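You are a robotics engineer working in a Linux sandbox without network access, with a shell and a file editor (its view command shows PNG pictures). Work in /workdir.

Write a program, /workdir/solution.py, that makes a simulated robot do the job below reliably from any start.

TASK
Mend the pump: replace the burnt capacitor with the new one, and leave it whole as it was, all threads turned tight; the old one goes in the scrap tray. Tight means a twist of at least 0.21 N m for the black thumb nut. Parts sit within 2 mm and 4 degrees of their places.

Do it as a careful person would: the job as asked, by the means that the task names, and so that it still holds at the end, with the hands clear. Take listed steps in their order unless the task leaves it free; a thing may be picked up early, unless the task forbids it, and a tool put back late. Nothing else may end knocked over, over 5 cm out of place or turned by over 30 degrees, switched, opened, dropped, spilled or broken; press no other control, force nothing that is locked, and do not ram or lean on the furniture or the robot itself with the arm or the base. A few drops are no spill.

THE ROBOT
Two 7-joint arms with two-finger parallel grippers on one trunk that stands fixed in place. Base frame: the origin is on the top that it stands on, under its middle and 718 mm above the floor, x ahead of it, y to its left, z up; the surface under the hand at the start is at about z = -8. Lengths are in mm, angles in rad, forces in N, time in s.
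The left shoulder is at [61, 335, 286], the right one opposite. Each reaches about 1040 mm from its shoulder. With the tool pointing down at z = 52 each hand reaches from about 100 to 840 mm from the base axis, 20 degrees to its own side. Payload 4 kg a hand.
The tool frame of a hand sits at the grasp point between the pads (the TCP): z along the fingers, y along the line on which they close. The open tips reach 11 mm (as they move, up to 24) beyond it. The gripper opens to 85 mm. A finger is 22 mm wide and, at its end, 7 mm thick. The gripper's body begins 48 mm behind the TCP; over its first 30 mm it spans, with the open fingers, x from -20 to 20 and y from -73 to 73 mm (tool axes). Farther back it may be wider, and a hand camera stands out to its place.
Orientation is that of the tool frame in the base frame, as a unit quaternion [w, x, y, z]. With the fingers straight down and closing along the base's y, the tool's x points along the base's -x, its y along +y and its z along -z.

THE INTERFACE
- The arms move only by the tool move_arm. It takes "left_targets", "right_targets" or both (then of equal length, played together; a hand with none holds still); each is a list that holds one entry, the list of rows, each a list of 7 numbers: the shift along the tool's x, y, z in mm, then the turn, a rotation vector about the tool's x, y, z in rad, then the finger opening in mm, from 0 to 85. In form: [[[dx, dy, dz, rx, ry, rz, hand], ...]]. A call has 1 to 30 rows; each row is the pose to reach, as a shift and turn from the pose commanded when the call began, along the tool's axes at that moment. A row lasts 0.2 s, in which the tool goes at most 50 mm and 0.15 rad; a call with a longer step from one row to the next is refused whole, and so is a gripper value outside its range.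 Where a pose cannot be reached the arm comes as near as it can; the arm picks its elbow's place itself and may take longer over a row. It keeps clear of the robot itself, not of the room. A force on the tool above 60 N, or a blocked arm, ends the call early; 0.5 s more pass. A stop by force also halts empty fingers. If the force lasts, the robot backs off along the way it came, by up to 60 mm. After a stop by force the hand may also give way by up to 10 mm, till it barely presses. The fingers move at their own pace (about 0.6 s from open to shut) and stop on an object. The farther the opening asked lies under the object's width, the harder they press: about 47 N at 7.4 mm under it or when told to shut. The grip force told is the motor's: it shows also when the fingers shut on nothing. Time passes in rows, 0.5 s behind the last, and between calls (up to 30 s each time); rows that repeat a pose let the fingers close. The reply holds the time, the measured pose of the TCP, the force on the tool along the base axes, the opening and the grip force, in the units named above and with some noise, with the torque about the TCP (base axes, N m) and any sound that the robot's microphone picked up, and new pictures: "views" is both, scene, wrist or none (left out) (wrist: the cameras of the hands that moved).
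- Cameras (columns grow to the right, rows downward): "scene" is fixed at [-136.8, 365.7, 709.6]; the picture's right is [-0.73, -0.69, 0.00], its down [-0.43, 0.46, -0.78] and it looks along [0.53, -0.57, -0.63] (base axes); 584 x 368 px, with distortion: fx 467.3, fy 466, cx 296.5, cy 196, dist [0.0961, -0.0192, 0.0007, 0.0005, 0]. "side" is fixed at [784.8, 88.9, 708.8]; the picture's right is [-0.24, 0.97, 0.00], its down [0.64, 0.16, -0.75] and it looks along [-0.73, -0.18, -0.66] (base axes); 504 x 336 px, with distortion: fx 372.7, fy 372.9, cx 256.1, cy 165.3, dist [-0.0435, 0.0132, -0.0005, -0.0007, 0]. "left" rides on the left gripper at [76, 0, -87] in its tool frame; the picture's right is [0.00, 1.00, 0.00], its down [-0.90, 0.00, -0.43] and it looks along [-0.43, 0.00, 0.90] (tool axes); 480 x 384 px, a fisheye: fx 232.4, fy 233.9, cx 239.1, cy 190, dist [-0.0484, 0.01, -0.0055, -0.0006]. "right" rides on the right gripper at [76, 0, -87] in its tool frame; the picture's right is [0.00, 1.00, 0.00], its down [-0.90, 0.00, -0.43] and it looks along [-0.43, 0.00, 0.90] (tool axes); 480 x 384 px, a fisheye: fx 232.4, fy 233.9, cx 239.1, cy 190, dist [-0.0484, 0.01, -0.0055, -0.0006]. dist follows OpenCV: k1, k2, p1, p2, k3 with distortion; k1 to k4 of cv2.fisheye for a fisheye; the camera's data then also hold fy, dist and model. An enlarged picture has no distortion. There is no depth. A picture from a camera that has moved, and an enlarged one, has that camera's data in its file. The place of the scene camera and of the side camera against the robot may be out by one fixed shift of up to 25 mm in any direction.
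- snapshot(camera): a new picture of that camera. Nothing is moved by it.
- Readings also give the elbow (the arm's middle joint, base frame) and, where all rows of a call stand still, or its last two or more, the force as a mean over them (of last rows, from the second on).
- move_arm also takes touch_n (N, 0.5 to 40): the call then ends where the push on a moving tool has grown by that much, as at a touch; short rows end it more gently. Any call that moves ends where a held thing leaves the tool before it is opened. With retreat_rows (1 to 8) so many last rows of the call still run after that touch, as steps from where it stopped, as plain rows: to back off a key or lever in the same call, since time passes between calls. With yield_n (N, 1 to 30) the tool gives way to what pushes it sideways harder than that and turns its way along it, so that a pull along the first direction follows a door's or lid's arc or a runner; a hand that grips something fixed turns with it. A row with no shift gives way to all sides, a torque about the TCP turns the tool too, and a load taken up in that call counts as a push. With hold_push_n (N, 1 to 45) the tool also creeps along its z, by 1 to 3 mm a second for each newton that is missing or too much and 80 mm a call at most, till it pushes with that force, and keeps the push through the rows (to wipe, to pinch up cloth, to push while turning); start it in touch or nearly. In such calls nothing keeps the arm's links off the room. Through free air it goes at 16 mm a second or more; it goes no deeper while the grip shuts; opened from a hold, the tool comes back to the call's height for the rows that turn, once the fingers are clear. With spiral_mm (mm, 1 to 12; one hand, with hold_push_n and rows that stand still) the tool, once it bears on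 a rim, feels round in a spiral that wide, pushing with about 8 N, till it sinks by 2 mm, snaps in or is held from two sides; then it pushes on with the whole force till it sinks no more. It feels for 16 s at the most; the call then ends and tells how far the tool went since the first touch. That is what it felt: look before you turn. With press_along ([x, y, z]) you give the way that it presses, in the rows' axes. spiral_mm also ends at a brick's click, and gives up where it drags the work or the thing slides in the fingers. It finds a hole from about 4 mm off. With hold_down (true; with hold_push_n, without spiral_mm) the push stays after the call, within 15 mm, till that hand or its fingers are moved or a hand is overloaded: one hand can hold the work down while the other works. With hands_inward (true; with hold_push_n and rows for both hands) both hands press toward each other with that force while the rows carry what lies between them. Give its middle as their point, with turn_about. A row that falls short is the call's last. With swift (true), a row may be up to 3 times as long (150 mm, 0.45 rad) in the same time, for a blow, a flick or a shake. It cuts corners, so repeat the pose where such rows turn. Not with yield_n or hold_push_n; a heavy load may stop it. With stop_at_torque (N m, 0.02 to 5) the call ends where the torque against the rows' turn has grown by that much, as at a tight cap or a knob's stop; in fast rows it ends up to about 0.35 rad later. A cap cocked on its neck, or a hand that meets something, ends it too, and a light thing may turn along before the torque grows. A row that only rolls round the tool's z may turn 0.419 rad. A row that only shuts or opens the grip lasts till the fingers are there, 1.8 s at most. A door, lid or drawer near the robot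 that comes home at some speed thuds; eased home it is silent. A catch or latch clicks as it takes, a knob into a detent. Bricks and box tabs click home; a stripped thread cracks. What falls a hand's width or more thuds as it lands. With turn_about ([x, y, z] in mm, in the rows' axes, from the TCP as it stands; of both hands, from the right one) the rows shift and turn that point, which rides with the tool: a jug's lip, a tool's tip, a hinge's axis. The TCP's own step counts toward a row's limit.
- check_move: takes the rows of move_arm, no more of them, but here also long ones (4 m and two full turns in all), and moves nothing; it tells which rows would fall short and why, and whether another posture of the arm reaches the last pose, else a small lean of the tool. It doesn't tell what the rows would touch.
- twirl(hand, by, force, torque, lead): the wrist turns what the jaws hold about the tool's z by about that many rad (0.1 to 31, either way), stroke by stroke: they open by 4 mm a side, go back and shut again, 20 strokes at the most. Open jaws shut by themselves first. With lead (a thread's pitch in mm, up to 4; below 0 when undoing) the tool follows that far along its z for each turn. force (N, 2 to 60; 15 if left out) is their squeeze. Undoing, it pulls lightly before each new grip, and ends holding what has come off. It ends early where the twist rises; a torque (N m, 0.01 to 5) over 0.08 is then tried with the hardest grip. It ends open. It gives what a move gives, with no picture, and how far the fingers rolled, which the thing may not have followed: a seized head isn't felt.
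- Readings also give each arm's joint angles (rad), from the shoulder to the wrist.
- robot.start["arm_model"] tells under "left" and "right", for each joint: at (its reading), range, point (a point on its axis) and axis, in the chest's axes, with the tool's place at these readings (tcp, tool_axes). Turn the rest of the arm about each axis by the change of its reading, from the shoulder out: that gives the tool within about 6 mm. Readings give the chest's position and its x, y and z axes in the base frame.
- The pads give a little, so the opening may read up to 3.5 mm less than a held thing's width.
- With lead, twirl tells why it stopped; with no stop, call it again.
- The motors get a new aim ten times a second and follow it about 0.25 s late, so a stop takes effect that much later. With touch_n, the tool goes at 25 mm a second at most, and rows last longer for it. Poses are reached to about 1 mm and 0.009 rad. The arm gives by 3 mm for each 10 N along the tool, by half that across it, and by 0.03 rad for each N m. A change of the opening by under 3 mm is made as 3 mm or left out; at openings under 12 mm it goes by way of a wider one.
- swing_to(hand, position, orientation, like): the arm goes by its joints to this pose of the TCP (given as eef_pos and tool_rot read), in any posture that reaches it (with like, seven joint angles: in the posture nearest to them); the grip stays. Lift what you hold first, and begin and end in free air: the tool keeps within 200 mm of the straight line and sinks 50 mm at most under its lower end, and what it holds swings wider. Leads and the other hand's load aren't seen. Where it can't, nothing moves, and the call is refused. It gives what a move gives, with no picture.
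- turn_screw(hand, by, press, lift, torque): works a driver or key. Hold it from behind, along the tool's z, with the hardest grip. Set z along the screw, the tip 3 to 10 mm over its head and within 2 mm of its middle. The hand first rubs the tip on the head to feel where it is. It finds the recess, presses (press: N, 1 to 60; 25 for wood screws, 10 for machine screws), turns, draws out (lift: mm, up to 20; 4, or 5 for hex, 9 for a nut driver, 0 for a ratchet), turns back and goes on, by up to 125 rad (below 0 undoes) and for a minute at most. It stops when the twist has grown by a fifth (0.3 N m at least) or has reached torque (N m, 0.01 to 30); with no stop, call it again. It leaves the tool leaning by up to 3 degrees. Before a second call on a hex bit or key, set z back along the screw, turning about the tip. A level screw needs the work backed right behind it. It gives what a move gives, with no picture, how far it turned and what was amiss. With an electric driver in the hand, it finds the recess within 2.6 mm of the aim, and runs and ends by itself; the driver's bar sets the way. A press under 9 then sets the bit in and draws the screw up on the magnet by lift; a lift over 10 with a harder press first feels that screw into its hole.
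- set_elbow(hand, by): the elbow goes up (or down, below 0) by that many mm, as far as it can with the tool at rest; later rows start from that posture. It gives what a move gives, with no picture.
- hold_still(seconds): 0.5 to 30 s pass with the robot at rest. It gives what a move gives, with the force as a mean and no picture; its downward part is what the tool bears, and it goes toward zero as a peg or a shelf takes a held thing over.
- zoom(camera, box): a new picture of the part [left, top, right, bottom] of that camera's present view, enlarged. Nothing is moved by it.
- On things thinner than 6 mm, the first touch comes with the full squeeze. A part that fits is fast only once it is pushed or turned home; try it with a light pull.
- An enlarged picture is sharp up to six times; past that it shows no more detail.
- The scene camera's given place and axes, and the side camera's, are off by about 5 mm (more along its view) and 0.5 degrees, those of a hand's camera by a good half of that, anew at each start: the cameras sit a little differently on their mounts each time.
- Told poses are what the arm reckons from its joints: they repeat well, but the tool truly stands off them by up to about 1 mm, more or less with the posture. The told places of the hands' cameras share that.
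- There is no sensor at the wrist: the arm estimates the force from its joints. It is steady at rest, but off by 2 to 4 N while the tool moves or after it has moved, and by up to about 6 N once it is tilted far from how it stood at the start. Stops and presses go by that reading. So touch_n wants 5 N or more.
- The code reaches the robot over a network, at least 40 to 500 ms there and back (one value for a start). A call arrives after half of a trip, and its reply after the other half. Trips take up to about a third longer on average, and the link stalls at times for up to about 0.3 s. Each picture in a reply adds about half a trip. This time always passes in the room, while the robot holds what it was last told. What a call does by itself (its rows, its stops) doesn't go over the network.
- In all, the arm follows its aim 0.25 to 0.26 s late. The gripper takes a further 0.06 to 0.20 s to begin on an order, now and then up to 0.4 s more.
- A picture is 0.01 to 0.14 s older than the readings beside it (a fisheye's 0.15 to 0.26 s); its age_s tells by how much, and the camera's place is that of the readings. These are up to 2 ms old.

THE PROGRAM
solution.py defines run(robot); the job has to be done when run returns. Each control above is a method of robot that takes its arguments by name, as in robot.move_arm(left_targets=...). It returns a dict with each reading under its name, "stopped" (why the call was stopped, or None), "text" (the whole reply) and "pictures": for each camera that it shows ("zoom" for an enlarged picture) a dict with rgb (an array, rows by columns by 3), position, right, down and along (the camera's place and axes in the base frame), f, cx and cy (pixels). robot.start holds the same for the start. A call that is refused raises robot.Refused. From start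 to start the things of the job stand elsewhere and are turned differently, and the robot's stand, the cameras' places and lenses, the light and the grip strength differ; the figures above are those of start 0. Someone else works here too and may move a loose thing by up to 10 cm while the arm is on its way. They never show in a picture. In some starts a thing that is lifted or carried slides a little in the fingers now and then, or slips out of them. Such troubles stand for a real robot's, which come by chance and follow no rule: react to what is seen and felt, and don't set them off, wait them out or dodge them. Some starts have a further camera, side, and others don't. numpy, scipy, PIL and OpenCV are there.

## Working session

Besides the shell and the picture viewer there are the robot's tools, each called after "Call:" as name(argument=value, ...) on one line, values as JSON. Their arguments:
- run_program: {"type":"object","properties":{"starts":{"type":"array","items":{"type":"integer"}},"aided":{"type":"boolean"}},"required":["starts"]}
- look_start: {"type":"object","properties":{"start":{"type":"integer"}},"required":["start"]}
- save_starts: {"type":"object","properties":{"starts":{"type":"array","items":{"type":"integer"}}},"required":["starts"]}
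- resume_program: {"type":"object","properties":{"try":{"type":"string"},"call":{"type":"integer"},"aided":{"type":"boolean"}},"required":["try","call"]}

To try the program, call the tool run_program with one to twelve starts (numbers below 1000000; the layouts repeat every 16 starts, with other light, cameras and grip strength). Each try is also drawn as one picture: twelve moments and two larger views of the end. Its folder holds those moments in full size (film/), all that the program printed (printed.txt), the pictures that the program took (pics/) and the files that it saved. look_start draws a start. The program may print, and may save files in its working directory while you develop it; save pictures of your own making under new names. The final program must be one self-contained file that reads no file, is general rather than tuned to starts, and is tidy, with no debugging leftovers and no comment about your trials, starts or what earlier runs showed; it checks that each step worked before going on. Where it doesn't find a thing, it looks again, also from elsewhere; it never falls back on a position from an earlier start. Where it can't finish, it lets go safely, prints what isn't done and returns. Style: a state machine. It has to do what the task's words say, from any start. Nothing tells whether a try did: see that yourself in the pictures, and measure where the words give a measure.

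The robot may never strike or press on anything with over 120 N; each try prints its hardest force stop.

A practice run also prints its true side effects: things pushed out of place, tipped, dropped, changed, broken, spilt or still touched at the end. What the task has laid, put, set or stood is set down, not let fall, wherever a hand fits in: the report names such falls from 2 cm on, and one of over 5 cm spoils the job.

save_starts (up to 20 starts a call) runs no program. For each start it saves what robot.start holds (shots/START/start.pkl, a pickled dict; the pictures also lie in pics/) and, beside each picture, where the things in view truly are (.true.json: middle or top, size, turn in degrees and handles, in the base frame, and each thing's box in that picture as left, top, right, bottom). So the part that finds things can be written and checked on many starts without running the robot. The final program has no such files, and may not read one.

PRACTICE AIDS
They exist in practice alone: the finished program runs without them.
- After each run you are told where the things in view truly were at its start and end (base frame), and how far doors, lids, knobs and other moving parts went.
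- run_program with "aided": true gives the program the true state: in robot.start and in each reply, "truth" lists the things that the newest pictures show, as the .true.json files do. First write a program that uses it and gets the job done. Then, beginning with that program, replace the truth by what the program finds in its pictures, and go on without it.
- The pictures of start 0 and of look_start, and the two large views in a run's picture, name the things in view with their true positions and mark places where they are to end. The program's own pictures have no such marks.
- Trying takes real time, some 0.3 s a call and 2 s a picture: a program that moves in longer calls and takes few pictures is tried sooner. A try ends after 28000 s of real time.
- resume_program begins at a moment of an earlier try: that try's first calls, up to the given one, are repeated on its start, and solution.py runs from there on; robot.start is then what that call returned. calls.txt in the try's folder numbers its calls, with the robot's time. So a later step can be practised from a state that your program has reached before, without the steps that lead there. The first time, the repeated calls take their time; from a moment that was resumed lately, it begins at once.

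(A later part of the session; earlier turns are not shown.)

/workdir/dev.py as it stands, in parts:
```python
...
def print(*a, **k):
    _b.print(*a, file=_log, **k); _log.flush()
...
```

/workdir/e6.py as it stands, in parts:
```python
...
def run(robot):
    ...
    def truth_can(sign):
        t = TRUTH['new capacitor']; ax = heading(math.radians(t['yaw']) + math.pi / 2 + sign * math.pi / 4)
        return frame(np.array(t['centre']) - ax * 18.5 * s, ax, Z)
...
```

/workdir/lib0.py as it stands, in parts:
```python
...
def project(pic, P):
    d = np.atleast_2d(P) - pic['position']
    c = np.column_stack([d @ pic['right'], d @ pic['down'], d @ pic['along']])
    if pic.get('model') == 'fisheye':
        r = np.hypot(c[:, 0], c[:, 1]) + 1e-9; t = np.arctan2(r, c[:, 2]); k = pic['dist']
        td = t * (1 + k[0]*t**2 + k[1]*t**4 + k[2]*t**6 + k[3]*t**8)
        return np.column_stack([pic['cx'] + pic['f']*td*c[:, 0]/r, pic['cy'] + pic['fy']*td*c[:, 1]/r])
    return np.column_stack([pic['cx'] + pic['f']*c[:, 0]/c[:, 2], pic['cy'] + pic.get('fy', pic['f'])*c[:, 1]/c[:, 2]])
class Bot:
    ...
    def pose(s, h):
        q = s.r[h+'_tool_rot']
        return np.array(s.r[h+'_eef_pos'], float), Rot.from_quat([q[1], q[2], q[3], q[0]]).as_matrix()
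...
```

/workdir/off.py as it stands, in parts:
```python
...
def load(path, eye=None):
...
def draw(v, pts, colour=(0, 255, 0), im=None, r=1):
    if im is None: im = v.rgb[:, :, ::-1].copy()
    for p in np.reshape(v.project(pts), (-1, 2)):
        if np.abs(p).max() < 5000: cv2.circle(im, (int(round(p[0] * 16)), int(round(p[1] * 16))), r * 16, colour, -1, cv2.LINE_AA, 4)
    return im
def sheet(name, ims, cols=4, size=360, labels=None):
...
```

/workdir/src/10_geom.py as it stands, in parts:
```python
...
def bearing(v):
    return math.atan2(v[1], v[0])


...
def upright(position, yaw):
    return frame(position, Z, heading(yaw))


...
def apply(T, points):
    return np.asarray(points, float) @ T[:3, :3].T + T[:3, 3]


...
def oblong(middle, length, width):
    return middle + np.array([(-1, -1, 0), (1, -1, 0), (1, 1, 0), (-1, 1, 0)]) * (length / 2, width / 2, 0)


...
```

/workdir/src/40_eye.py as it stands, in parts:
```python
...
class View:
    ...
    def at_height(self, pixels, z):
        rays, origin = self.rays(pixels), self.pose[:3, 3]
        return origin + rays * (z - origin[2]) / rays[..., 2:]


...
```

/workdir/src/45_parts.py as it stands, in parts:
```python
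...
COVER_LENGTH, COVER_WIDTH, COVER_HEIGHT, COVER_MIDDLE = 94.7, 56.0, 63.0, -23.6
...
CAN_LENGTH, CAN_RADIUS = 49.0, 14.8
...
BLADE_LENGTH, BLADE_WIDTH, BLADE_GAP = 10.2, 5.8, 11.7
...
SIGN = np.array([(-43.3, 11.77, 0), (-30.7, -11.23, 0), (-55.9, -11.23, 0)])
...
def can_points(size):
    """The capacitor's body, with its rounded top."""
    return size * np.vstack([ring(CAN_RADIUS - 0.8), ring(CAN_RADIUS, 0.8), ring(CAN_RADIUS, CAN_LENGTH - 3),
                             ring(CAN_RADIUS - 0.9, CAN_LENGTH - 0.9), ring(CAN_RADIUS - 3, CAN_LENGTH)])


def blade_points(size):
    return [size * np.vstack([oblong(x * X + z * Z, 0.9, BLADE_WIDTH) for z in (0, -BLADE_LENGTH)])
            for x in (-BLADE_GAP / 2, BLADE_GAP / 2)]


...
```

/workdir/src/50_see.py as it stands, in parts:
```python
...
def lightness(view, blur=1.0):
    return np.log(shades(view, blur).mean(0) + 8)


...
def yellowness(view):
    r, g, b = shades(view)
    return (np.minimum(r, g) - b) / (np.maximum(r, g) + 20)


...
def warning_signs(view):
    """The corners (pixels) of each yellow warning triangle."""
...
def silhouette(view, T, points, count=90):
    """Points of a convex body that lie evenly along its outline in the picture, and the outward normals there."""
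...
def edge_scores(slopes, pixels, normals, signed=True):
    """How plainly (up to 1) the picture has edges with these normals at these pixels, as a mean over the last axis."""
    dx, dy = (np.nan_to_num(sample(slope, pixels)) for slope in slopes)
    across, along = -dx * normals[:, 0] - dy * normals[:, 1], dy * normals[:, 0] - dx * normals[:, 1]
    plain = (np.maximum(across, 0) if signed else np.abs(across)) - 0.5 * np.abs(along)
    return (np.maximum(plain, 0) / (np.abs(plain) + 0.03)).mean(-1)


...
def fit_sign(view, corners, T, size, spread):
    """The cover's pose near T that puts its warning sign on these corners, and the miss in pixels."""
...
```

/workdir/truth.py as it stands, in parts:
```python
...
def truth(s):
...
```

View /workdir/view/a.png

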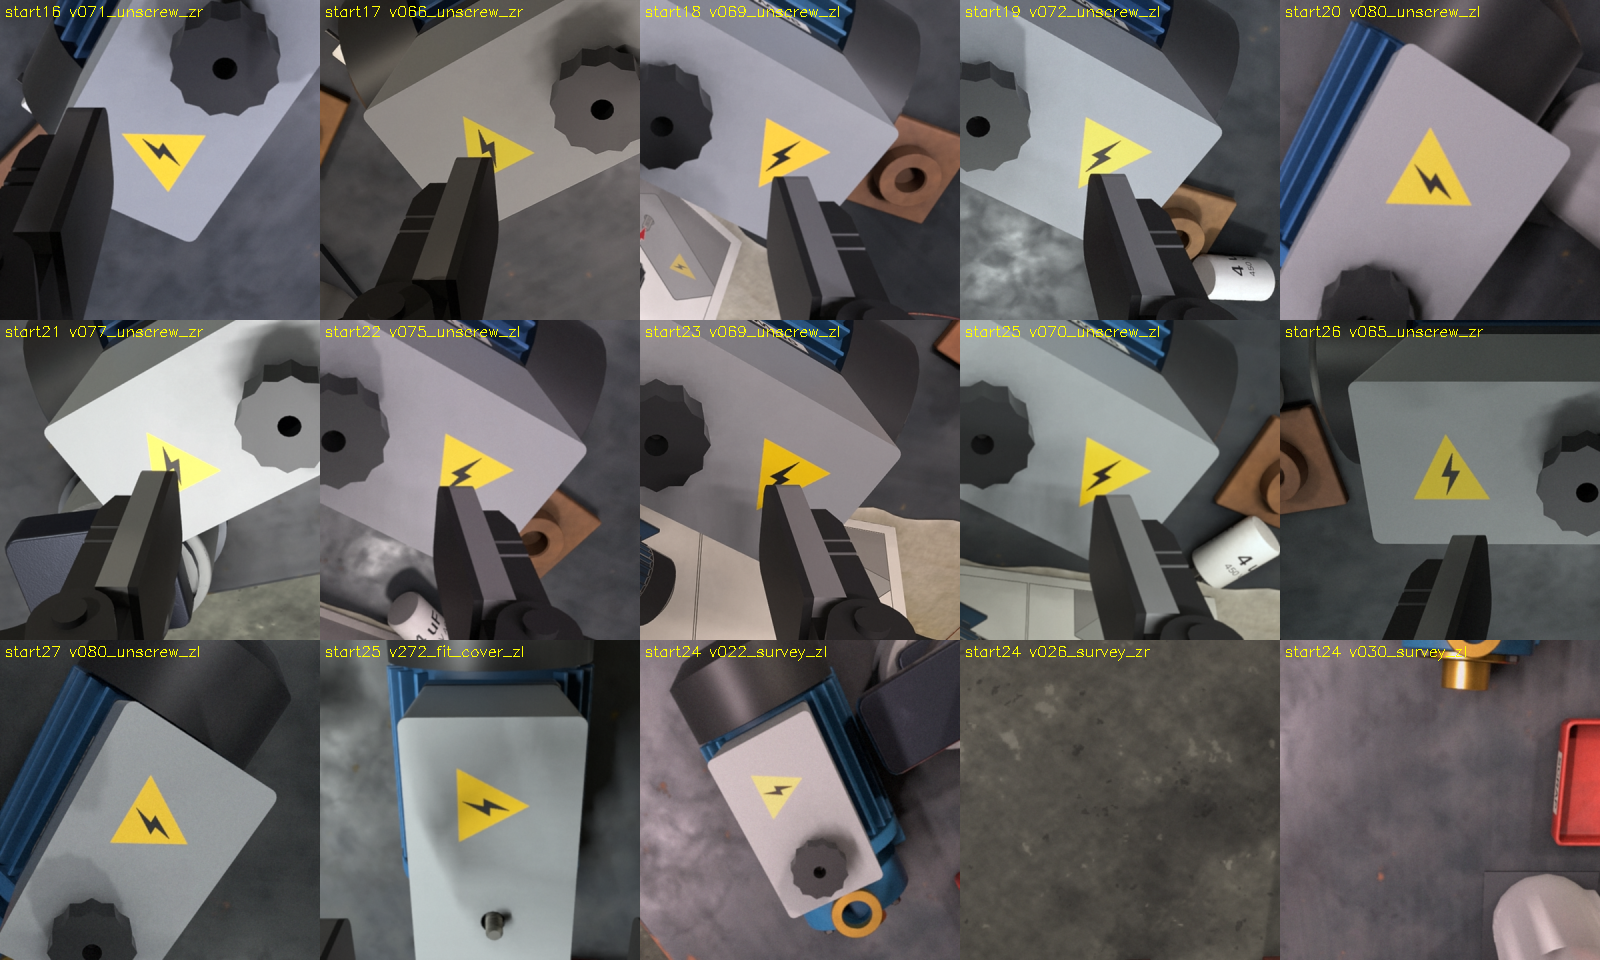

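```bash
cd /workdir && cat > t/a.py <<'EOF'
import sys; sys.path.insert(0,'/workdir')
from off import *
v=load('runs/013_start25/v272_fit_cover_zl.png'); size=v.size; height=v.places['pump'][2,3]; view=v
print(v.places['pump'], size)
slopes = np.gradient(lightness(view, 2.5))[::-1]
top = size * oblong(COVER_MIDDLE * X, COVER_LENGTH, COVER_WIDTH)
for corners in (np.roll(corners, k, 0) for corners in warning_signs(view) for k in range(3)):
    places = view.at_height(corners, height)
    T = upright(places.mean(0), bearing(places[1] - places[2])) @ pose(-SIGN.mean(0) * size)
    T, miss = fit_sign(view, corners, T, size, np.array([30, 30, 5, 0.004, 0.004, 0.5]))
    points, normals = silhouette(view, T, top)
    print(T[:3,3], miss, edge_scores(slopes, view.project(apply(T, points)), normals, signed=False), (view.project(apply(T,SIGN*size))-corners).ravel())
v=load('runs/013_start24/v022_survey_zl.png'); y=yellowness(v); print(y.max(), np.percentile(y,[50,99,99.5]), v.rgb[190,270], v.rgb[260,300])
EOF
python3 t/a.py; grep -n "see_cover\|^==\|place pump" runs/013_start25/log.txt | cut -c1-170
```

```text
[[ -0.13   0.99  -0.   190.39]
 [ -0.99  -0.13   0.   -53.45]
 [ -0.     0.     1.   172.94]
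 [  0.     0.     0.     1.  ]] 0.9672458803297351
0.36471716 [-0.03  0.32  0.35] [198 180 185] [186 171 172]
1:== survey #0 t=0.0 main=left size=1.000 table=0.0 cpu=0
26:   place pump [191.1  -54.03 162.39] x [-0.14 -0.99  0.  ] z [0. 0. 1.]
35:== measure #24 t=50.3 main=left size=1.000 table=-5.0 cpu=5
77:   place pump [190.9  -53.42 172.62] x [-0.13 -0.99  0.  ] z [0. 0. 1.]
82:== unscrew #65 t=131.2 main=left size=0.967 table=-4.4 cpu=7
88:    see_cover [190.67 -53.61 172.77]
98:   place pump [190.67 -53.61 172.77] x [-0.13 -0.99 -0.  ] z [ 0. -0.  1.]
103:== park_nut #79 t=340.6 main=left size=0.967 table=-4.4 cpu=7
112:== lift_cover #86 t=356.4 main=left size=0.967 table=-4.4 cpu=7
115:    see_cover [190.92 -53.61 172.94]
124:   place pump [190.92 -53.61 172.94] x [-0.13 -0.99 -0.  ] z [-0.  0.  1.]
128:== park_cover #96 t=373.3 main=left size=0.967 table=-4.4 cpu=8
135:== pull_old #101 t=385.5 main=left size=0.967 table=-4.4 cpu=9
157:   place pump [190.43 -53.46 172.94] x [-0.13 -0.99 -0.  ] z [-0.  0.  1.]
160:== scrap_old #122 t=431.7 main=left size=0.967 table=-4.4 cpu=9
173:== pick_new #132 t=454.6 main=left size=0.967 table=-4.4 cpu=10
196:== hand_over #150 t=500.0 main=left size=0.967 table=-4.4 cpu=11
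218:== check_blades #167 t=528.9 main=left size=0.967 table=-4.4 cpu=12
222:== plug_in #169 t=530.8 main=left size=0.967 table=-4.4 cpu=12
305:   place pump [191.19 -53.39 172.94] x [-0.13 -0.99 -0.  ] z [-0.  0.  1.]
308:== take_cover #250 t=658.1 main=left size=0.967 table=-4.4 cpu=13
311:    see_cover [  21.27 -155.73   56.3 ]
319:== fit_cover #258 t=672.4 main=left size=0.967 table=-4.4 cpu=13
334:!! TROUBLE fit_cover the cover is not where it was ['fit_cover', 'h', 'see_cover']
335:   place pump [190.39 -53.45 172.94] x [-0.13 -0.99 -0.  ] z [-0.  0.  1.]
340:== recover #272 t=694.1 main=left size=0.967 table=-4.4 cpu=13
349:   place pump [189.05 -53.19 172.94] x [-0.14 -0.99  0.  ] z [0. 0. 1.]
353:== take_nut #280 t=712.0 main=left size=0.967 table=-4.4 cpu=13
365:== start_nut #290 t=735.4 main=left size=0.967 table=-4.4 cpu=14
368:    see_cover [190.56 -53.98 172.76]
380:== tighten #302 t=760.4 main=left size=0.967 table=-4.4 cpu=14
387:== finish #308 t=922.2 main=left size=0.967 table=-4.4 cpu=14
```

```bash
cd /workdir && cat > lg.sh <<'EOF'
#!/bin/bash
# lg.sh RUN FROM_PATTERN NLINES
grep -m1 -A${3:-40} -- "$2" runs/$1/log.txt | sed -E 's/ q=\[[^]]*\]//; s/The call ended early: //; s/move_arm //' | cut -c1-${W:-260}
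EOF
chmod +x lg.sh; ./lg.sh 013_start25 "== pull_old" 34; ./lg.sh 013_start25 "== plug_in" 75
```

```text
== pull_old #101 t=385.5 main=left size=0.967 table=-4.4 cpu=9
  #102 left n=11  t=388.6 p=[195.0, -11.2, 224.8] F=[-0.8, 1.4, -0.1] M=[-0.2, -0.33, 0.05] w=44.4/0.0 
  picture v103_pull_old_zl
  #104 left n=1  t=390.1 p=[194.7, -11.9, 220.2] F=[-1.2, 1.8, 0.5] M=[-0.32, -0.34, 0.07] w=44.4/0.0 
  #105 left n=1  t=391.2 p=[194.6, -11.7, 220.1] F=[-1.2, 1.8, 0.6] M=[-0.32, -0.36, 0.06] w=44.4/0.1 
  #106 left n=2  t=392.4 p=[196.2, -13.1, 220.2] F=[-0.8, 1.9, 0.3] M=[-0.3, -0.31, -0.01] w=44.4/0.1 
  #107 left n=11 {'touch_n': 10} t=395.4 p=[196.0, -13.1, 169.6] F=[-0.3, 1.8, 0.7] M=[-0.28, -0.15, -0.13] w=44.4/0.0 
  #108 left n=1  t=397.4 p=[196.1, -13.3, 170.1] F=[-0.4, 1.8, 1.3] M=[-0.29, -0.17, -0.11] w=28.3/39.4 
  #109 right n=1  t=400.3 p=[379.4, -560.2, 419.7] F=[0.2, 0.4, 0.7] M=[-0.15, -0.05, -0.17] w=0.0/29.1 
  #110 right n=9  t=403.9 p=[419.5, -325.6, 262.1] F=[1.0, -0.3, 0.4] M=[-0.35, 0.08, -0.18] w=0.0/29.2 
  #111 right n=8  t=407.1 p=[259.4, -80.6, 161.4] F=[1.8, -1.0, 2.5] M=[-0.48, -0.11, -0.04] w=0.0/29.2 
  #112 right n=1  t=408.9 p=[258.4, -79.8, 161.3] F=[2.0, -1.7, 1.9] M=[-0.39, -0.03, -0.11] w=0.0/29.1 
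  #113 right n=2  t=410.1 p=[261.2, -81.1, 159.8] F=[0.2, -1.2, 2.6] M=[-0.54, -0.16, -0.12] w=0.0/29.4 
  #114 right n=10 {'touch_n': 12} t=412.9 p=[224.3, -60.7, 143.1] F=[1.3, -0.5, 3.6] M=[-0.58, -0.32, 0.08] w=0.0/29.6 
  #115 right n=14 {'touch_n': 9} t=416.1 p=[224.9, -59.9, 133.4] F=[2.0, 0.6, 3.3] M=[-0.56, -0.09, 0.33] w=0.0/29.4 stopped in row 12 (right hand): the force on the tool changed by as much as was asked; the commanded pose now lies on the row's line, as far al
  #116 right n=8 {'hold_push_n': 35.0, 'hold_down': True, 'press_along': [0.001563266827857679, -0.9348055761847694, 0.3551564316335639]} t=418.5 p=[225.0, -59.9, 133.2] F=[3.1, -4.0, 34.7] M=[-0.55, 0.06, 0.03] w=0.0/29.2 
  #117 left n=13  t=421.9 p=[196.2, -13.1, 196.7] F=[-1.0, 0.3, -1.2] M=[-0.06, -0.34, 0.0] w=28.3/39.6 heard: pop
  #118 right n=3  t=423.4 p=[224.4, -59.7, 133.7] F=[1.3, -0.2, 11.0] M=[-0.59, -0.19, 0.04] w=0.0/29.2 
  #119 right n=2  t=424.6 p=[260.0, -81.3, 148.1] F=[0.4, -0.8, 2.6] M=[-0.72, -0.23, -0.1] w=0.0/29.8 
  #120 left n=4  t=426.4 p=[196.3, -12.9, 256.5] F=[-0.4, 1.4, -0.3] M=[-0.19, -0.25, -0.02] w=28.3/39.3 
  #121 right n=9  t=429.1 p=[422.8, -350.6, 264.0] F=[0.6, -0.3, 0.4] M=[-0.25, 0.16, -0.04] w=0.0/28.8 
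  #122 right n=9  t=431.7 p=[372.0, -557.8, 415.8] F=[0.5, 1.0, 0.2] M=[-0.23, 0.02, -0.09] w=0.0/28.6 
   place pump [190.43 -53.46 172.94] x [-0.13 -0.99 -0.  ] z [-0.  0.  1.]
   place stud [190.43 -53.46 172.94] x [-0.13 -0.99 -0.  ] z [-0.  0.  1.]
   place old [195.78 -13.09 117.03] x [-0.13 -0.99 -0.  ] z [-0.  0.  1.]
== scrap_old #122 t=431.7 main=left size=0.967 table=-4.4 cpu=9
  #123 left n=13  t=435.2 p=[231.9, -110.4, 225.4] F=[-1.4, 3.3, 0.0] M=[-0.34, -0.39, 0.02] w=28.3/39.0 
  #124 left n=12  t=438.5 p=[257.7, -190.3, 146.5] F=[-1.2, 2.2, 0.4] M=[-0.27, -0.32, -0.01] w=28.3/39.1 
  picture v125_scrap_old_fl
  #126 left n=13  t=442.5 p=[176.3, -240.7, 120.8] F=[0.6, 1.2, 0.1] M=[0.1, 0.01, 0.1] w=28.3/40.5 
  #127 left n=13  t=446.0 p=[262.2, -243.2, 95.0] F=[-0.6, 1.5, -0.5] M=[-0.01, -0.18, 0.19] w=28.3/39.9 
  #128 left n=9 {'touch_n': 9} t=448.6 p=[260.9, -244.5, 54.3] F=[1.0, 2.4, 0.0] M=[-0.13, -0.04, 0.13] w=28.3/40.2 
  #129 left n=13 {'touch_n': 7.0} t=451.4 p=[260.8, -245.2, 48.7] F=[1.0, 2.3, 0.5] M=[-0.03, -0.02, 0.06] w=28.3/40.2 stopped in row 10 (left hand): the force on the tool changed by as much as was asked; the commanded pose now lies on the row's line, as far a
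  #130 left n=1  t=452.6 p=[261.2, -244.8, 48.3] F=[0.3, 1.7, 0.1] M=[0.08, -0.17, 0.05] w=40.0/0.1 
  #131 left n=2  t=454.6 p=[261.0, -244.9, 98.0] F=[-0.2, 1.0, -0.3] M=[0.18, -0.19, 0.15] w=40.0/0.1 
== plug_in #169 t=530.8 main=left size=0.967 table=-4.4 cpu=12
  #170 right n=9  t=534.2 p=[468.8, -292.6, 329.4] F=[0.3, 0.5, -1.4] M=[-0.36, 0.11, -0.21] w=55.7/0.0 
  #171 right n=9  t=537.5 p=[380.0, -560.2, 420.0] F=[-0.8, -0.1, 0.4] M=[-0.1, -0.06, -0.15] w=55.7/0.1 
  #172 left n=12  t=541.4 p=[181.2, -62.4, 253.1] F=[-0.2, 2.0, 0.9] M=[-0.09, -0.3, -0.01] w=29.7/39.5 
  picture v173_plug_in_zl
  #174 left n=2  t=543.2 p=[198.0, -13.6, 247.5] F=[0.1, 2.3, 0.2] M=[-0.42, -0.28, -0.12] w=29.7/40.3 
  picture v175_plug_in_zl
    see_can [197.17 -13.91 193.34] 0.35 [199.47 -13.52 192.75] 0.25
  #176 left n=5  t=545.6 p=[197.2, -12.1, 186.2] F=[-0.7, 0.6, 0.3] M=[-0.03, -0.34, -0.04] w=29.7/39.8 
  #177 left n=2  t=546.9 p=[196.4, -11.5, 185.4] F=[-0.9, 0.2, 0.5] M=[0.09, -0.34, -0.02] w=29.7/40.0 
  #178 left n=2  t=548.1 p=[196.0, -11.9, 185.2] F=[-0.1, 1.4, -0.3] M=[-0.06, -0.08, -0.06] w=29.7/39.7 
  #179 left n=12 {'touch_n': 12} t=551.0 p=[196.6, -12.1, 181.2] F=[-0.1, 1.5, 1.3] M=[-0.14, -0.19, 0.09] w=29.7/39.8 stopped in row 11 (left hand): the force on the tool changed by as much as was asked; the commanded pose now lies on the row's line, as far a
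  #180 left n=1  t=552.1 p=[196.6, -11.6, 185.8] F=[0.1, 0.8, -0.1] M=[-0.05, -0.19, -0.08] w=29.7/40.1 
  #181 left n=1  t=553.1 p=[195.8, -11.2, 184.7] F=[0.3, 1.3, 0.1] M=[-0.09, -0.12, -0.06] w=29.7/39.4 
  #182 left n=2  t=554.3 p=[195.7, -11.0, 183.2] F=[0.4, 1.5, 0.3] M=[-0.12, -0.07, 0.04] w=29.7/40.1 
  #183 left n=2  t=555.6 p=[196.2, -11.7, 184.3] F=[-0.4, 1.8, 0.6] M=[-0.18, -0.22, 0.05] w=29.7/40.2 
  #184 left n=11 {'touch_n': 12} t=558.5 p=[196.8, -11.5, 181.2] F=[0.1, 1.7, 1.0] M=[-0.16, -0.09, 0.04] w=29.7/39.4 stopped in row 10 (left hand): the force on the tool changed by as much as was asked; the commanded pose now lies on the row's line, as far al
  #185 left n=1  t=559.5 p=[196.6, -11.0, 186.2] F=[0.1, 1.9, -0.8] M=[-0.19, -0.04, -0.04] w=29.7/39.7 
  #186 left n=1  t=560.5 p=[195.3, -11.3, 184.2] F=[0.1, 2.6, -0.3] M=[-0.32, -0.05, -0.04] w=29.7/40.2 
  #187 left n=2  t=561.8 p=[195.4, -11.3, 184.1] F=[-0.3, 2.4, 0.0] M=[-0.29, -0.09, -0.07] w=29.7/40.2 
  #188 left n=11 {'touch_n': 12} t=564.5 p=[195.4, -11.6, 181.2] F=[0.6, 2.1, 0.8] M=[-0.24, 0.0, -0.05] w=29.7/39.7 stopped in row 10 (left hand): the force on the tool changed by as much as was asked; the commanded pose now lies on the row's line, as far alo
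  #189 left n=1  t=565.6 p=[195.3, -12.4, 186.0] F=[0.1, 1.6, 0.9] M=[-0.16, -0.15, -0.04] w=29.7/40.2 
  #190 left n=1  t=566.6 p=[196.5, -11.6, 184.1] F=[0.0, 1.4, 1.4] M=[-0.17, -0.16, -0.01] w=29.7/39.8 
  #191 left n=2  t=567.8 p=[196.6, -9.9, 183.9] F=[0.2, 2.6, 1.1] M=[-0.37, -0.1, -0.04] w=29.7/39.9 
  #192 left n=2  t=569.1 p=[195.8, -10.5, 184.8] F=[0.2, 2.6, 0.5] M=[-0.36, -0.12, -0.07] w=29.7/39.7 
  #193 left n=12 {'touch_n': 12} t=572.0 p=[196.6, -10.3, 181.1] F=[-0.6, 2.8, 1.0] M=[-0.39, -0.22, 0.11] w=29.7/39.3 stopped in row 10 (left hand): the force on the tool changed by as much as was asked; the commanded pose now lies on the row's line, as far a
  #194 left n=1  t=573.0 p=[196.2, -10.0, 186.0] F=[-1.4, 2.8, 0.2] M=[-0.33, -0.4, -0.02] w=29.7/39.7 
  #195 left n=1  t=574.0 p=[195.9, -12.1, 183.4] F=[-1.0, 2.8, 0.7] M=[-0.39, -0.38, -0.03] w=29.7/39.8 
  #196 left n=2  t=575.3 p=[195.7, -13.4, 184.6] F=[-0.8, 2.7, 1.1] M=[-0.39, -0.35, 0.05] w=29.7/40.0 
  #197 left n=2  t=576.5 p=[196.4, -12.8, 184.3] F=[-1.4, 2.2, 0.7] M=[-0.28, -0.4, 0.06] w=29.7/40.2 
  #198 left n=11 {'touch_n': 12} t=579.3 p=[196.0, -12.6, 181.1] F=[-0.7, 2.5, 1.2] M=[-0.24, -0.25, 0.02] w=29.7/39.5 stopped in row 10 (left hand): the force on the tool changed by as much as was asked; the commanded pose now lies on the row's line, as far a
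  #199 left n=1  t=580.3 p=[195.8, -12.4, 185.8] F=[-0.1, 2.4, -1.6] M=[-0.29, -0.24, -0.06] w=29.7/40.1 
  #200 left n=1  t=581.3 p=[196.9, -11.5, 184.0] F=[0.0, 2.5, -1.3] M=[-0.32, -0.17, 0.06] w=29.7/39.7 
  #201 left n=2  t=582.6 p=[198.0, -12.4, 184.4] F=[-0.6, 1.8, -1.0] M=[-0.16, -0.29, 0.03] w=29.7/39.3 
  #202 left n=2  t=583.8 p=[197.6, -11.9, 184.1] F=[-0.3, 2.7, -0.8] M=[-0.24, -0.32, -0.01] w=29.7/39.8 
  #203 left n=11 {'touch_n': 12} t=586.5 p=[197.9, -12.1, 181.0] F=[-0.3, 2.1, 0.7] M=[-0.17, -0.33, -0.05] w=29.7/40.0 stopped in row 10 (left hand): the force on the tool changed by as much as was asked; the commanded pose now lies on the row's line, as far 
  #204 left n=1  t=587.6 p=[197.6, -11.6, 186.3] F=[-0.9, 1.9, 0.4] M=[-0.25, -0.34, -0.05] w=29.2/39.6 
  #205 left n=1  t=588.6 p=[195.7, -10.1, 183.8] F=[-1.4, 2.1, 1.0] M=[-0.21, -0.39, 0.04] w=29.2/40.1 
  #206 left n=2  t=589.9 p=[195.5, -10.6, 184.8] F=[-1.8, 1.4, 0.6] M=[-0.09, -0.48, -0.05] w=29.2/40.0 
  #207 left n=2  t=591.1 p=[195.1, -10.8, 183.6] F=[-1.9, 1.3, 0.7] M=[-0.16, -0.41, -0.05] w=29.2/39.9 
  #208 left n=10 {'touch_n': 12} t=593.8 p=[196.6, -10.9, 181.3] F=[-1.4, 2.0, 1.4] M=[-0.33, -0.33, -0.01] w=29.2/39.8 stopped in row 9 (left hand): the force on the tool changed by as much as was asked; the commanded pose now lies on the row's line, as far a
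  #209 left n=1  t=594.8 p=[196.1, -10.9, 185.9] F=[-1.4, 1.0, 0.5] M=[-0.18, -0.3, 0.01] w=29.2/40.1 
  #210 left n=1  t=595.8 p=[196.2, -13.1, 184.0] F=[-0.8, 1.0, 0.4] M=[-0.1, -0.23, 0.06] w=29.2/39.3 
  #211 left n=2  t=597.0 p=[196.7, -13.6, 183.9] F=[-0.9, 0.9, 1.0] M=[-0.08, -0.2, -0.02] w=29.2/39.9 
  #212 left n=2  t=598.3 p=[197.0, -13.0, 184.8] F=[-0.8, 0.5, 0.7] M=[-0.04, -0.24, 0.01] w=29.2/39.5 
  #213 left n=12 {'touch_n': 12} t=601.4 p=[197.5, -13.1, 180.9] F=[-1.6, 1.2, 1.6] M=[-0.13, -0.38, 0.09] w=29.2/39.6 stopped in row 11 (left hand): the force on the tool changed by as much as was asked; the commanded pose now lies on the row's line, as far a
  #214 left n=1  t=602.4 p=[196.5, -13.1, 185.5] F=[-0.6, 2.0, 0.4] M=[-0.16, -0.32, 0.11] w=29.2/40.0 
  #215 left n=1  t=603.4 p=[194.7, -10.8, 184.0] F=[-0.1, 1.7, -0.2] M=[-0.21, -0.23, 0.09] w=29.2/39.8 
  #216 left n=2  t=604.6 p=[195.9, -10.7, 183.6] F=[-0.6, 1.9, 0.4] M=[-0.18, -0.32, 0.02] w=29.2/39.8 
  #217 left n=2  t=605.9 p=[195.1, -10.4, 184.4] F=[-0.1, 2.1, 0.5] M=[-0.2, -0.22, 0.01] w=29.2/39.9 
  #218 left n=11 {'touch_n': 12} t=608.6 p=[195.5, -10.5, 181.1] F=[-0.1, 2.1, 1.1] M=[-0.18, -0.15, 0.03] w=29.2/39.8 stopped in row 10 (left hand): the force on the tool changed by as much as was asked; the commanded pose now lies on the row's line, as far a
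  #219 left n=1  t=609.7 p=[194.9, -9.9, 185.9] F=[-0.3, 1.7, -0.3] M=[-0.16, -0.15, -0.11] w=29.2/39.8 
  #220 left n=1  t=610.7 p=[194.0, -12.7, 183.6] F=[-0.6, 2.3, 0.3] M=[-0.25, -0.2, -0.05] w=29.2/39.2 
  #221 left n=2  t=611.9 p=[195.3, -12.3, 184.4] F=[-1.0, 3.1, 0.1] M=[-0.33, -0.46, -0.05] w=29.2/39.9 
  #222 left n=2  t=613.2 p=[195.3, -12.3, 184.4] F=[-1.0, 3.1, 0.1] M=[-0.32, -0.46, -0.05] w=29.2/39.8 
  #223 left n=11 {'touch_n': 12} t=616.0 p=[195.4, -12.4, 181.1] F=[-1.7, 3.0, 0.3] M=[-0.34, -0.36, -0.1] w=29.2/40.6 stopped in row 10 (left hand): the force on the tool changed by as much as was asked; the commanded pose now lies on the row's line, as far a
  #224 left n=1  t=617.0 p=[195.5, -12.1, 186.0] F=[-1.8, 2.5, -2.0] M=[-0.2, -0.5, -0.03] w=29.2/39.1 
  #225 left n=1  t=618.1 p=[198.0, -10.7, 183.9] F=[-2.6, 2.3, -1.6] M=[-0.19, -0.58, -0.04] w=29.2/40.3 
  #226 left n=11 {'touch_n': 12} t=620.8 p=[198.2, -11.0, 181.0] F=[-2.8, 3.1, 0.7] M=[-0.28, -0.53, 0.02] w=29.2/39.8 stopped in row 10 (left hand): the force on the tool changed by as much as was asked; the commanded pose now lies on the row's line, as far a
  #227 left n=1  t=621.9 p=[198.3, -11.1, 186.4] F=[-2.4, 2.4, -1.5] M=[-0.21, -0.41, 0.0] w=29.2/40.0 
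  #228 left n=1  t=622.9 p=[195.9, -13.2, 183.7] F=[-1.5, 2.6, -1.0] M=[-0.28, -0.35, 0.11] w=29.2/38.9 
  #229 left n=2  t=624.1 p=[196.3, -13.6, 184.4] F=[-0.8, 2.0, -0.8] M=[-0.12, -0.26, 0.14] w=29.2/39.7 
  #230 left n=2  t=625.4 p=[196.1, -13.7, 184.0] F=[-1.0, 1.7, -0.7] M=[-0.1, -0.32, 0.08] w=29.2/39.8 
  #231 left n=11 {'touch_n': 12} t=628.2 p=[196.0, -13.5, 180.9] F=[-0.8, 1.6, 0.1] M=[-0.08, -0.2, -0.01] w=29.2/39.7 stopped in row 10 (left hand): the force on the tool changed by as much as was asked; the commanded pose now lies on the row's line, as far a
  #232 left n=1  t=629.3 p=[195.9, -13.5, 185.5] F=[-1.4, 1.6, -1.7] M=[-0.21, -0.26, 0.0] w=29.2/39.3 
  #233 left n=1  t=630.3 p=[194.7, -12.4, 183.1] F=[-0.8, 2.0, -0.7] M=[-0.33, -0.26, -0.05] w=29.2/39.9 
  #234 left n=2  t=631.5 p=[194.6, -10.3, 184.6] F=[-0.8, 2.2, 0.6] M=[-0.28, -0.36, -0.02] w=29.2/39.9 
  #235 left n=2  t=632.8 p=[194.8, -12.7, 183.7] F=[0.0, 2.3, 0.6] M=[-0.26, -0.31, -0.02] w=29.2/39.7 
  #236 left n=11 {'touch_n': 12} t=635.6 p=[194.6, -11.8, 180.9] F=[-0.7, 2.9, 1.8] M=[-0.27, -0.37, -0.06] w=28.8/39.8 stopped in row 10 (left hand): the force on the tool changed by as much as was asked; the commanded pose now lies on the row's line, as far 
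  #237 left n=1  t=636.7 p=[195.0, -12.2, 185.6] F=[-0.9, 2.9, 0.3] M=[-0.29, -0.29, -0.02] w=28.8/39.8 
  #238 left n=1  t=637.7 p=[198.0, -10.7, 183.8] F=[-1.1, 2.7, 0.0] M=[-0.24, -0.43, 0.0] w=28.8/39.9 
  #239 left n=2  t=639.0 p=[197.2, -10.2, 183.2] F=[-0.5, 2.3, 0.0] M=[-0.16, -0.28, 0.03] w=28.8/39.9 
  #240 left n=2  t=640.2 p=[197.1, -10.5, 184.6] F=[-0.4, 2.3, -0.4] M=[-0.23, -0.29, 0.01] w=28.8/39.8 
  #241 left n=11 {'touch_n': 12} t=643.0 p=[197.4, -10.2, 180.8] F=[0.5, 2.9, -0.1] M=[-0.23, -0.17, 0.01] w=28.8/39.9 stopped in row 10 (left hand): the force on the tool changed by as much as was asked; the commanded pose now lies on the row's line, as far a
  #242 left n=1  t=644.1 p=[197.9, -10.9, 185.5] F=[-0.4, 2.5, -1.0] M=[-0.28, -0.25, 0.02] w=28.8/39.8 
  #243 left n=1  t=645.1 p=[197.3, -13.1, 184.2] F=[-0.3, 2.7, -0.4] M=[-0.31, -0.27, -0.02] w=28.8/40.0 
```

```bash
cd /workdir && cat > t/plug.py <<'EOF'
import sys; sys.path.insert(0,'/workdir')
from off import *
import re
ims=[];labs=[]
for run in sys.argv[1:]:
    print(run)
    for f in sorted(glob.glob(f'runs/{run}/v*_hand_over_*.png')+glob.glob(f'runs/{run}/v*_check_blades_*.png')+glob.glob(f'runs/{run}/v*_plug_in_*.png'))[:7]:
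        v=load(f); t=v.truth.get('new capacitor')
        can=v.tool@v.grasp if v.holds else v.other_tool@v.other_grasp if v.other_holds else None
        im=v.rgb[:,:,::-1].copy()
        if can is not None:
            print('  ',f.split('/')[-1],apply(can,(CAN_LENGTH-BLADE_LENGTH)/2*v.size*Z),'yaw',round(math.degrees(bearing(can[:3,0])),1),'tilt',round(math.degrees(math.acos(can[2,2])),1),'|',t and (t['centre'],t['yaw'],t['tilt']), 'pump yaw',round(math.degrees(bearing(v.places['pump'][:3,0])),1))
            im=draw(v,apply(can,np.vstack([can_points(v.size)[::2],*blade_points(v.size)])),r=2)
        ims.append(im);labs.append(run[-2:]+f.split('/')[-1])
    log=open(f'runs/{run}/log.txt').read()
    i=log.find('== plug_in'); j=log.find('== ',i+5)
    print('   pecks',[tuple(map(float,m)) for m in re.findall(r"touch_n.*?p=\[([-\d.]+), ([-\d.]+), ([-\d.]+)\]",log[i:j])], 'snap' in log[i:j])
sheet('a',ims,7,280,labs)
EOF
python3 t/plug.py 013_start18 013_start19 013_start21 013_start25 013_start27
```

```text
013_start18
   v148_hand_over_zr.png [263.51 233.61  73.57] yaw 27.0 tilt 90.5 | ([264.0, 234.0, 71.0], 117.0, 90) pump yaw -86.7
   v153_hand_over_zr.png [339.27 112.68 184.02] yaw -48.4 tilt 40.3 | ([339.0, 114.0, 183.0], 131.0, 39) pump yaw -86.7
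   v158_hand_over_zl.png [338.94 112.73 184.13] yaw -49.4 tilt 40.3 | ([339.0, 114.0, 183.0], 131.0, 39) pump yaw -86.7
   v166_check_blades_zr.png [338.08 114.07 184.26] yaw -49.6 tilt 39.7 | ([339.0, 113.0, 183.0], 131.0, 39) pump yaw -86.7
   v173_plug_in_zl.png [291.51 -37.27 220.48] yaw 93.0 tilt 0.0 | ([292.0, -37.0, 220.0], -87.0, 0) pump yaw -86.7
   v175_plug_in_zl.png [289.01  15.43 215.28] yaw 93.4 tilt 0.3 | ([289.0, 15.0, 216.0], -87.0, 0) pump yaw -86.4
   pecks [(289.1, 14.9, 181.4), (289.9, 13.7, 170.7), (289.9, 13.4, 169.1)] True
013_start19
   v153_hand_over_zr.png [282.85 217.    69.74] yaw 91.1 tilt 89.6 | ([283.0, 222.0, 72.0], 135.0, 78) pump yaw -103.6
   v158_hand_over_zr.png [340.18 112.94 184.95] yaw -91.0 tilt 40.0 | ([339.0, 108.0, 180.0], -77.0, 29) pump yaw -103.6
   v163_hand_over_zl.png [337.78 112.82 185.59] yaw -102.4 tilt 39.7 | ([339.0, 107.0, 181.0], -78.0, 29) pump yaw -103.6
   v172_check_blades_zr.png [340.26 112.49 185.04] yaw -102.0 tilt 39.9 | ([339.0, 107.0, 181.0], -78.0, 29) pump yaw -103.6
   v178_plug_in_zl.png [115.43 -22.95 258.92] yaw -103.6 tilt 0.3 | ([115.0, -23.0, 253.0], -92.0, 10) pump yaw -103.6
   v180_plug_in_zl.png [133.31  28.81 214.42] yaw -103.6 tilt 0.1 | ([133.0, 28.0, 209.0], -92.0, 11) pump yaw -103.7
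   v273_check_blades_zr.png [339.68 111.02 183.95] yaw -91.3 tilt 40.1 | ([340.0, 111.0, 179.0], -77.0, 19) pump yaw -103.7
   pecks [(132.8, 25.5, 190.9), (134.1, 26.7, 190.8), (132.9, 26.7, 190.9), (134.9, 26.2, 190.9), (133.6, 26.9, 191.0), (134.7, 26.0, 190.8), (132.7, 27.2, 190.7), (134.0, 25.6, 190.7), (134.3, 28.5, 190.7), (132.0, 26.2, 190.8), (133.1, 27.8, 190.8), (132.9, 25.2, 190.4), (133.9, 26.4, 190.0), (134.4, 26.9, 189.8), (133.6, 24.3, 189.9), (131.5, 26.5, 189.0), (135.4, 27.0, 189.6), (131.9, 27.3, 189.5)] False
013_start21
   v164_hand_over_zl.png [316.56  65.85  67.13] yaw -143.2 tilt 90.5 | ([314.0, 64.0, 65.0], 126.0, 90) pump yaw -68.5
   v166_hand_over_zl.png [ 339.44 -212.06  169.17] yaw 104.2 tilt 41.0 | ([340.0, -214.0, 170.0], 107.0, 40) pump yaw -68.5
   v169_hand_over_zr.png [ 340.13 -212.49  169.59] yaw 106.8 tilt 41.4 | ([340.0, -214.0, 170.0], 107.0, 40) pump yaw -68.5
   v176_check_blades_zl.png [ 340.12 -215.12  170.66] yaw 106.3 tilt 39.9 | ([339.0, -214.0, 170.0], 106.0, 40) pump yaw -68.5
   v185_plug_in_zr.png [ 162.35 -129.79  215.37] yaw -68.6 tilt 0.1 | ([162.0, -130.0, 217.0], -69.0, 1) pump yaw -68.5
   v188_plug_in_zr.png [142.48 -81.73 211.27] yaw -68.2 tilt 0.1 | ([142.0, -82.0, 213.0], -69.0, 1) pump yaw -68.2
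   pecks [(141.2, -79.2, 178.2), (141.3, -78.7, 168.7)] True
013_start25
   v151_hand_over_zr.png [286.66 163.32  69.81] yaw -24.5 tilt 89.9 | ([289.0, 163.0, 72.0], 77.0, 80) pump yaw -97.5
   v154_hand_over_zr.png [340.19 112.12 184.62] yaw -163.0 tilt 40.0 | ([341.0, 109.0, 182.0], 20.0, 32) pump yaw -97.5
   v159_hand_over_zl.png [338.48 110.02 182.28] yaw -174.4 tilt 40.2 | ([341.0, 109.0, 181.0], 20.0, 32) pump yaw -97.5
   v168_check_blades_zr.png [340.88 108.01 183.62] yaw -174.9 tilt 39.9 | ([341.0, 109.0, 181.0], 20.0, 32) pump yaw -97.5
   v173_plug_in_zl.png [180.04 -62.2  218.11] yaw -97.7 tilt 0.5 | ([179.0, -61.0, 218.0], 84.0, 7) pump yaw -97.5
   v175_plug_in_zl.png [196.7  -13.33 212.52] yaw -97.4 tilt 0.6 | ([196.0, -13.0, 212.0], 84.0, 7) pump yaw -97.4
   pecks [(196.6, -12.1, 181.2), (196.8, -11.5, 181.2), (195.4, -11.6, 181.2), (196.6, -10.3, 181.1), (196.0, -12.6, 181.1), (197.9, -12.1, 181.0), (196.6, -10.9, 181.3), (197.5, -13.1, 180.9), (195.5, -10.5, 181.1), (195.4, -12.4, 181.1), (198.2, -11.0, 181.0), (196.0, -13.5, 180.9), (194.6, -11.8, 180.9), (197.4, -10.2, 180.8), (197.6, -13.2, 177.6), (196.4, -13.2, 169.8)] True
013_start27
   v159_hand_over_zr.png [302.32  77.99  76.65] yaw 71.0 tilt 89.8 | ([302.0, 77.0, 73.0], -18.0, 90) pump yaw -12.5
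   v163_hand_over_zr.png [ 339.44 -184.24  180.5 ] yaw -163.4 tilt 57.3 | ([340.0, -183.0, 178.0], -163.0, 57) pump yaw -12.5
   v168_hand_over_zl.png [ 339.87 -184.99  180.12] yaw -164.0 tilt 56.8 | ([340.0, -183.0, 178.0], -163.0, 57) pump yaw -12.5
   v177_check_blades_zr.png [ 339.52 -184.02  179.85] yaw -163.1 tilt 56.3 | ([340.0, -183.0, 179.0], -163.0, 57) pump yaw -12.5
   v184_plug_in_zl.png [ 213.02 -158.37  226.01] yaw -12.3 tilt 0.1 | ([212.0, -159.0, 226.0], -8.0, 1) pump yaw -12.5
   v186_plug_in_zl.png [ 162.66 -148.1   220.02] yaw -12.5 tilt 0.2 | ([162.0, -149.0, 220.0], -8.0, 1) pump yaw -12.6
   pecks [(165.3, -147.1, 185.4), (167.2, -147.6, 174.1)] True
```

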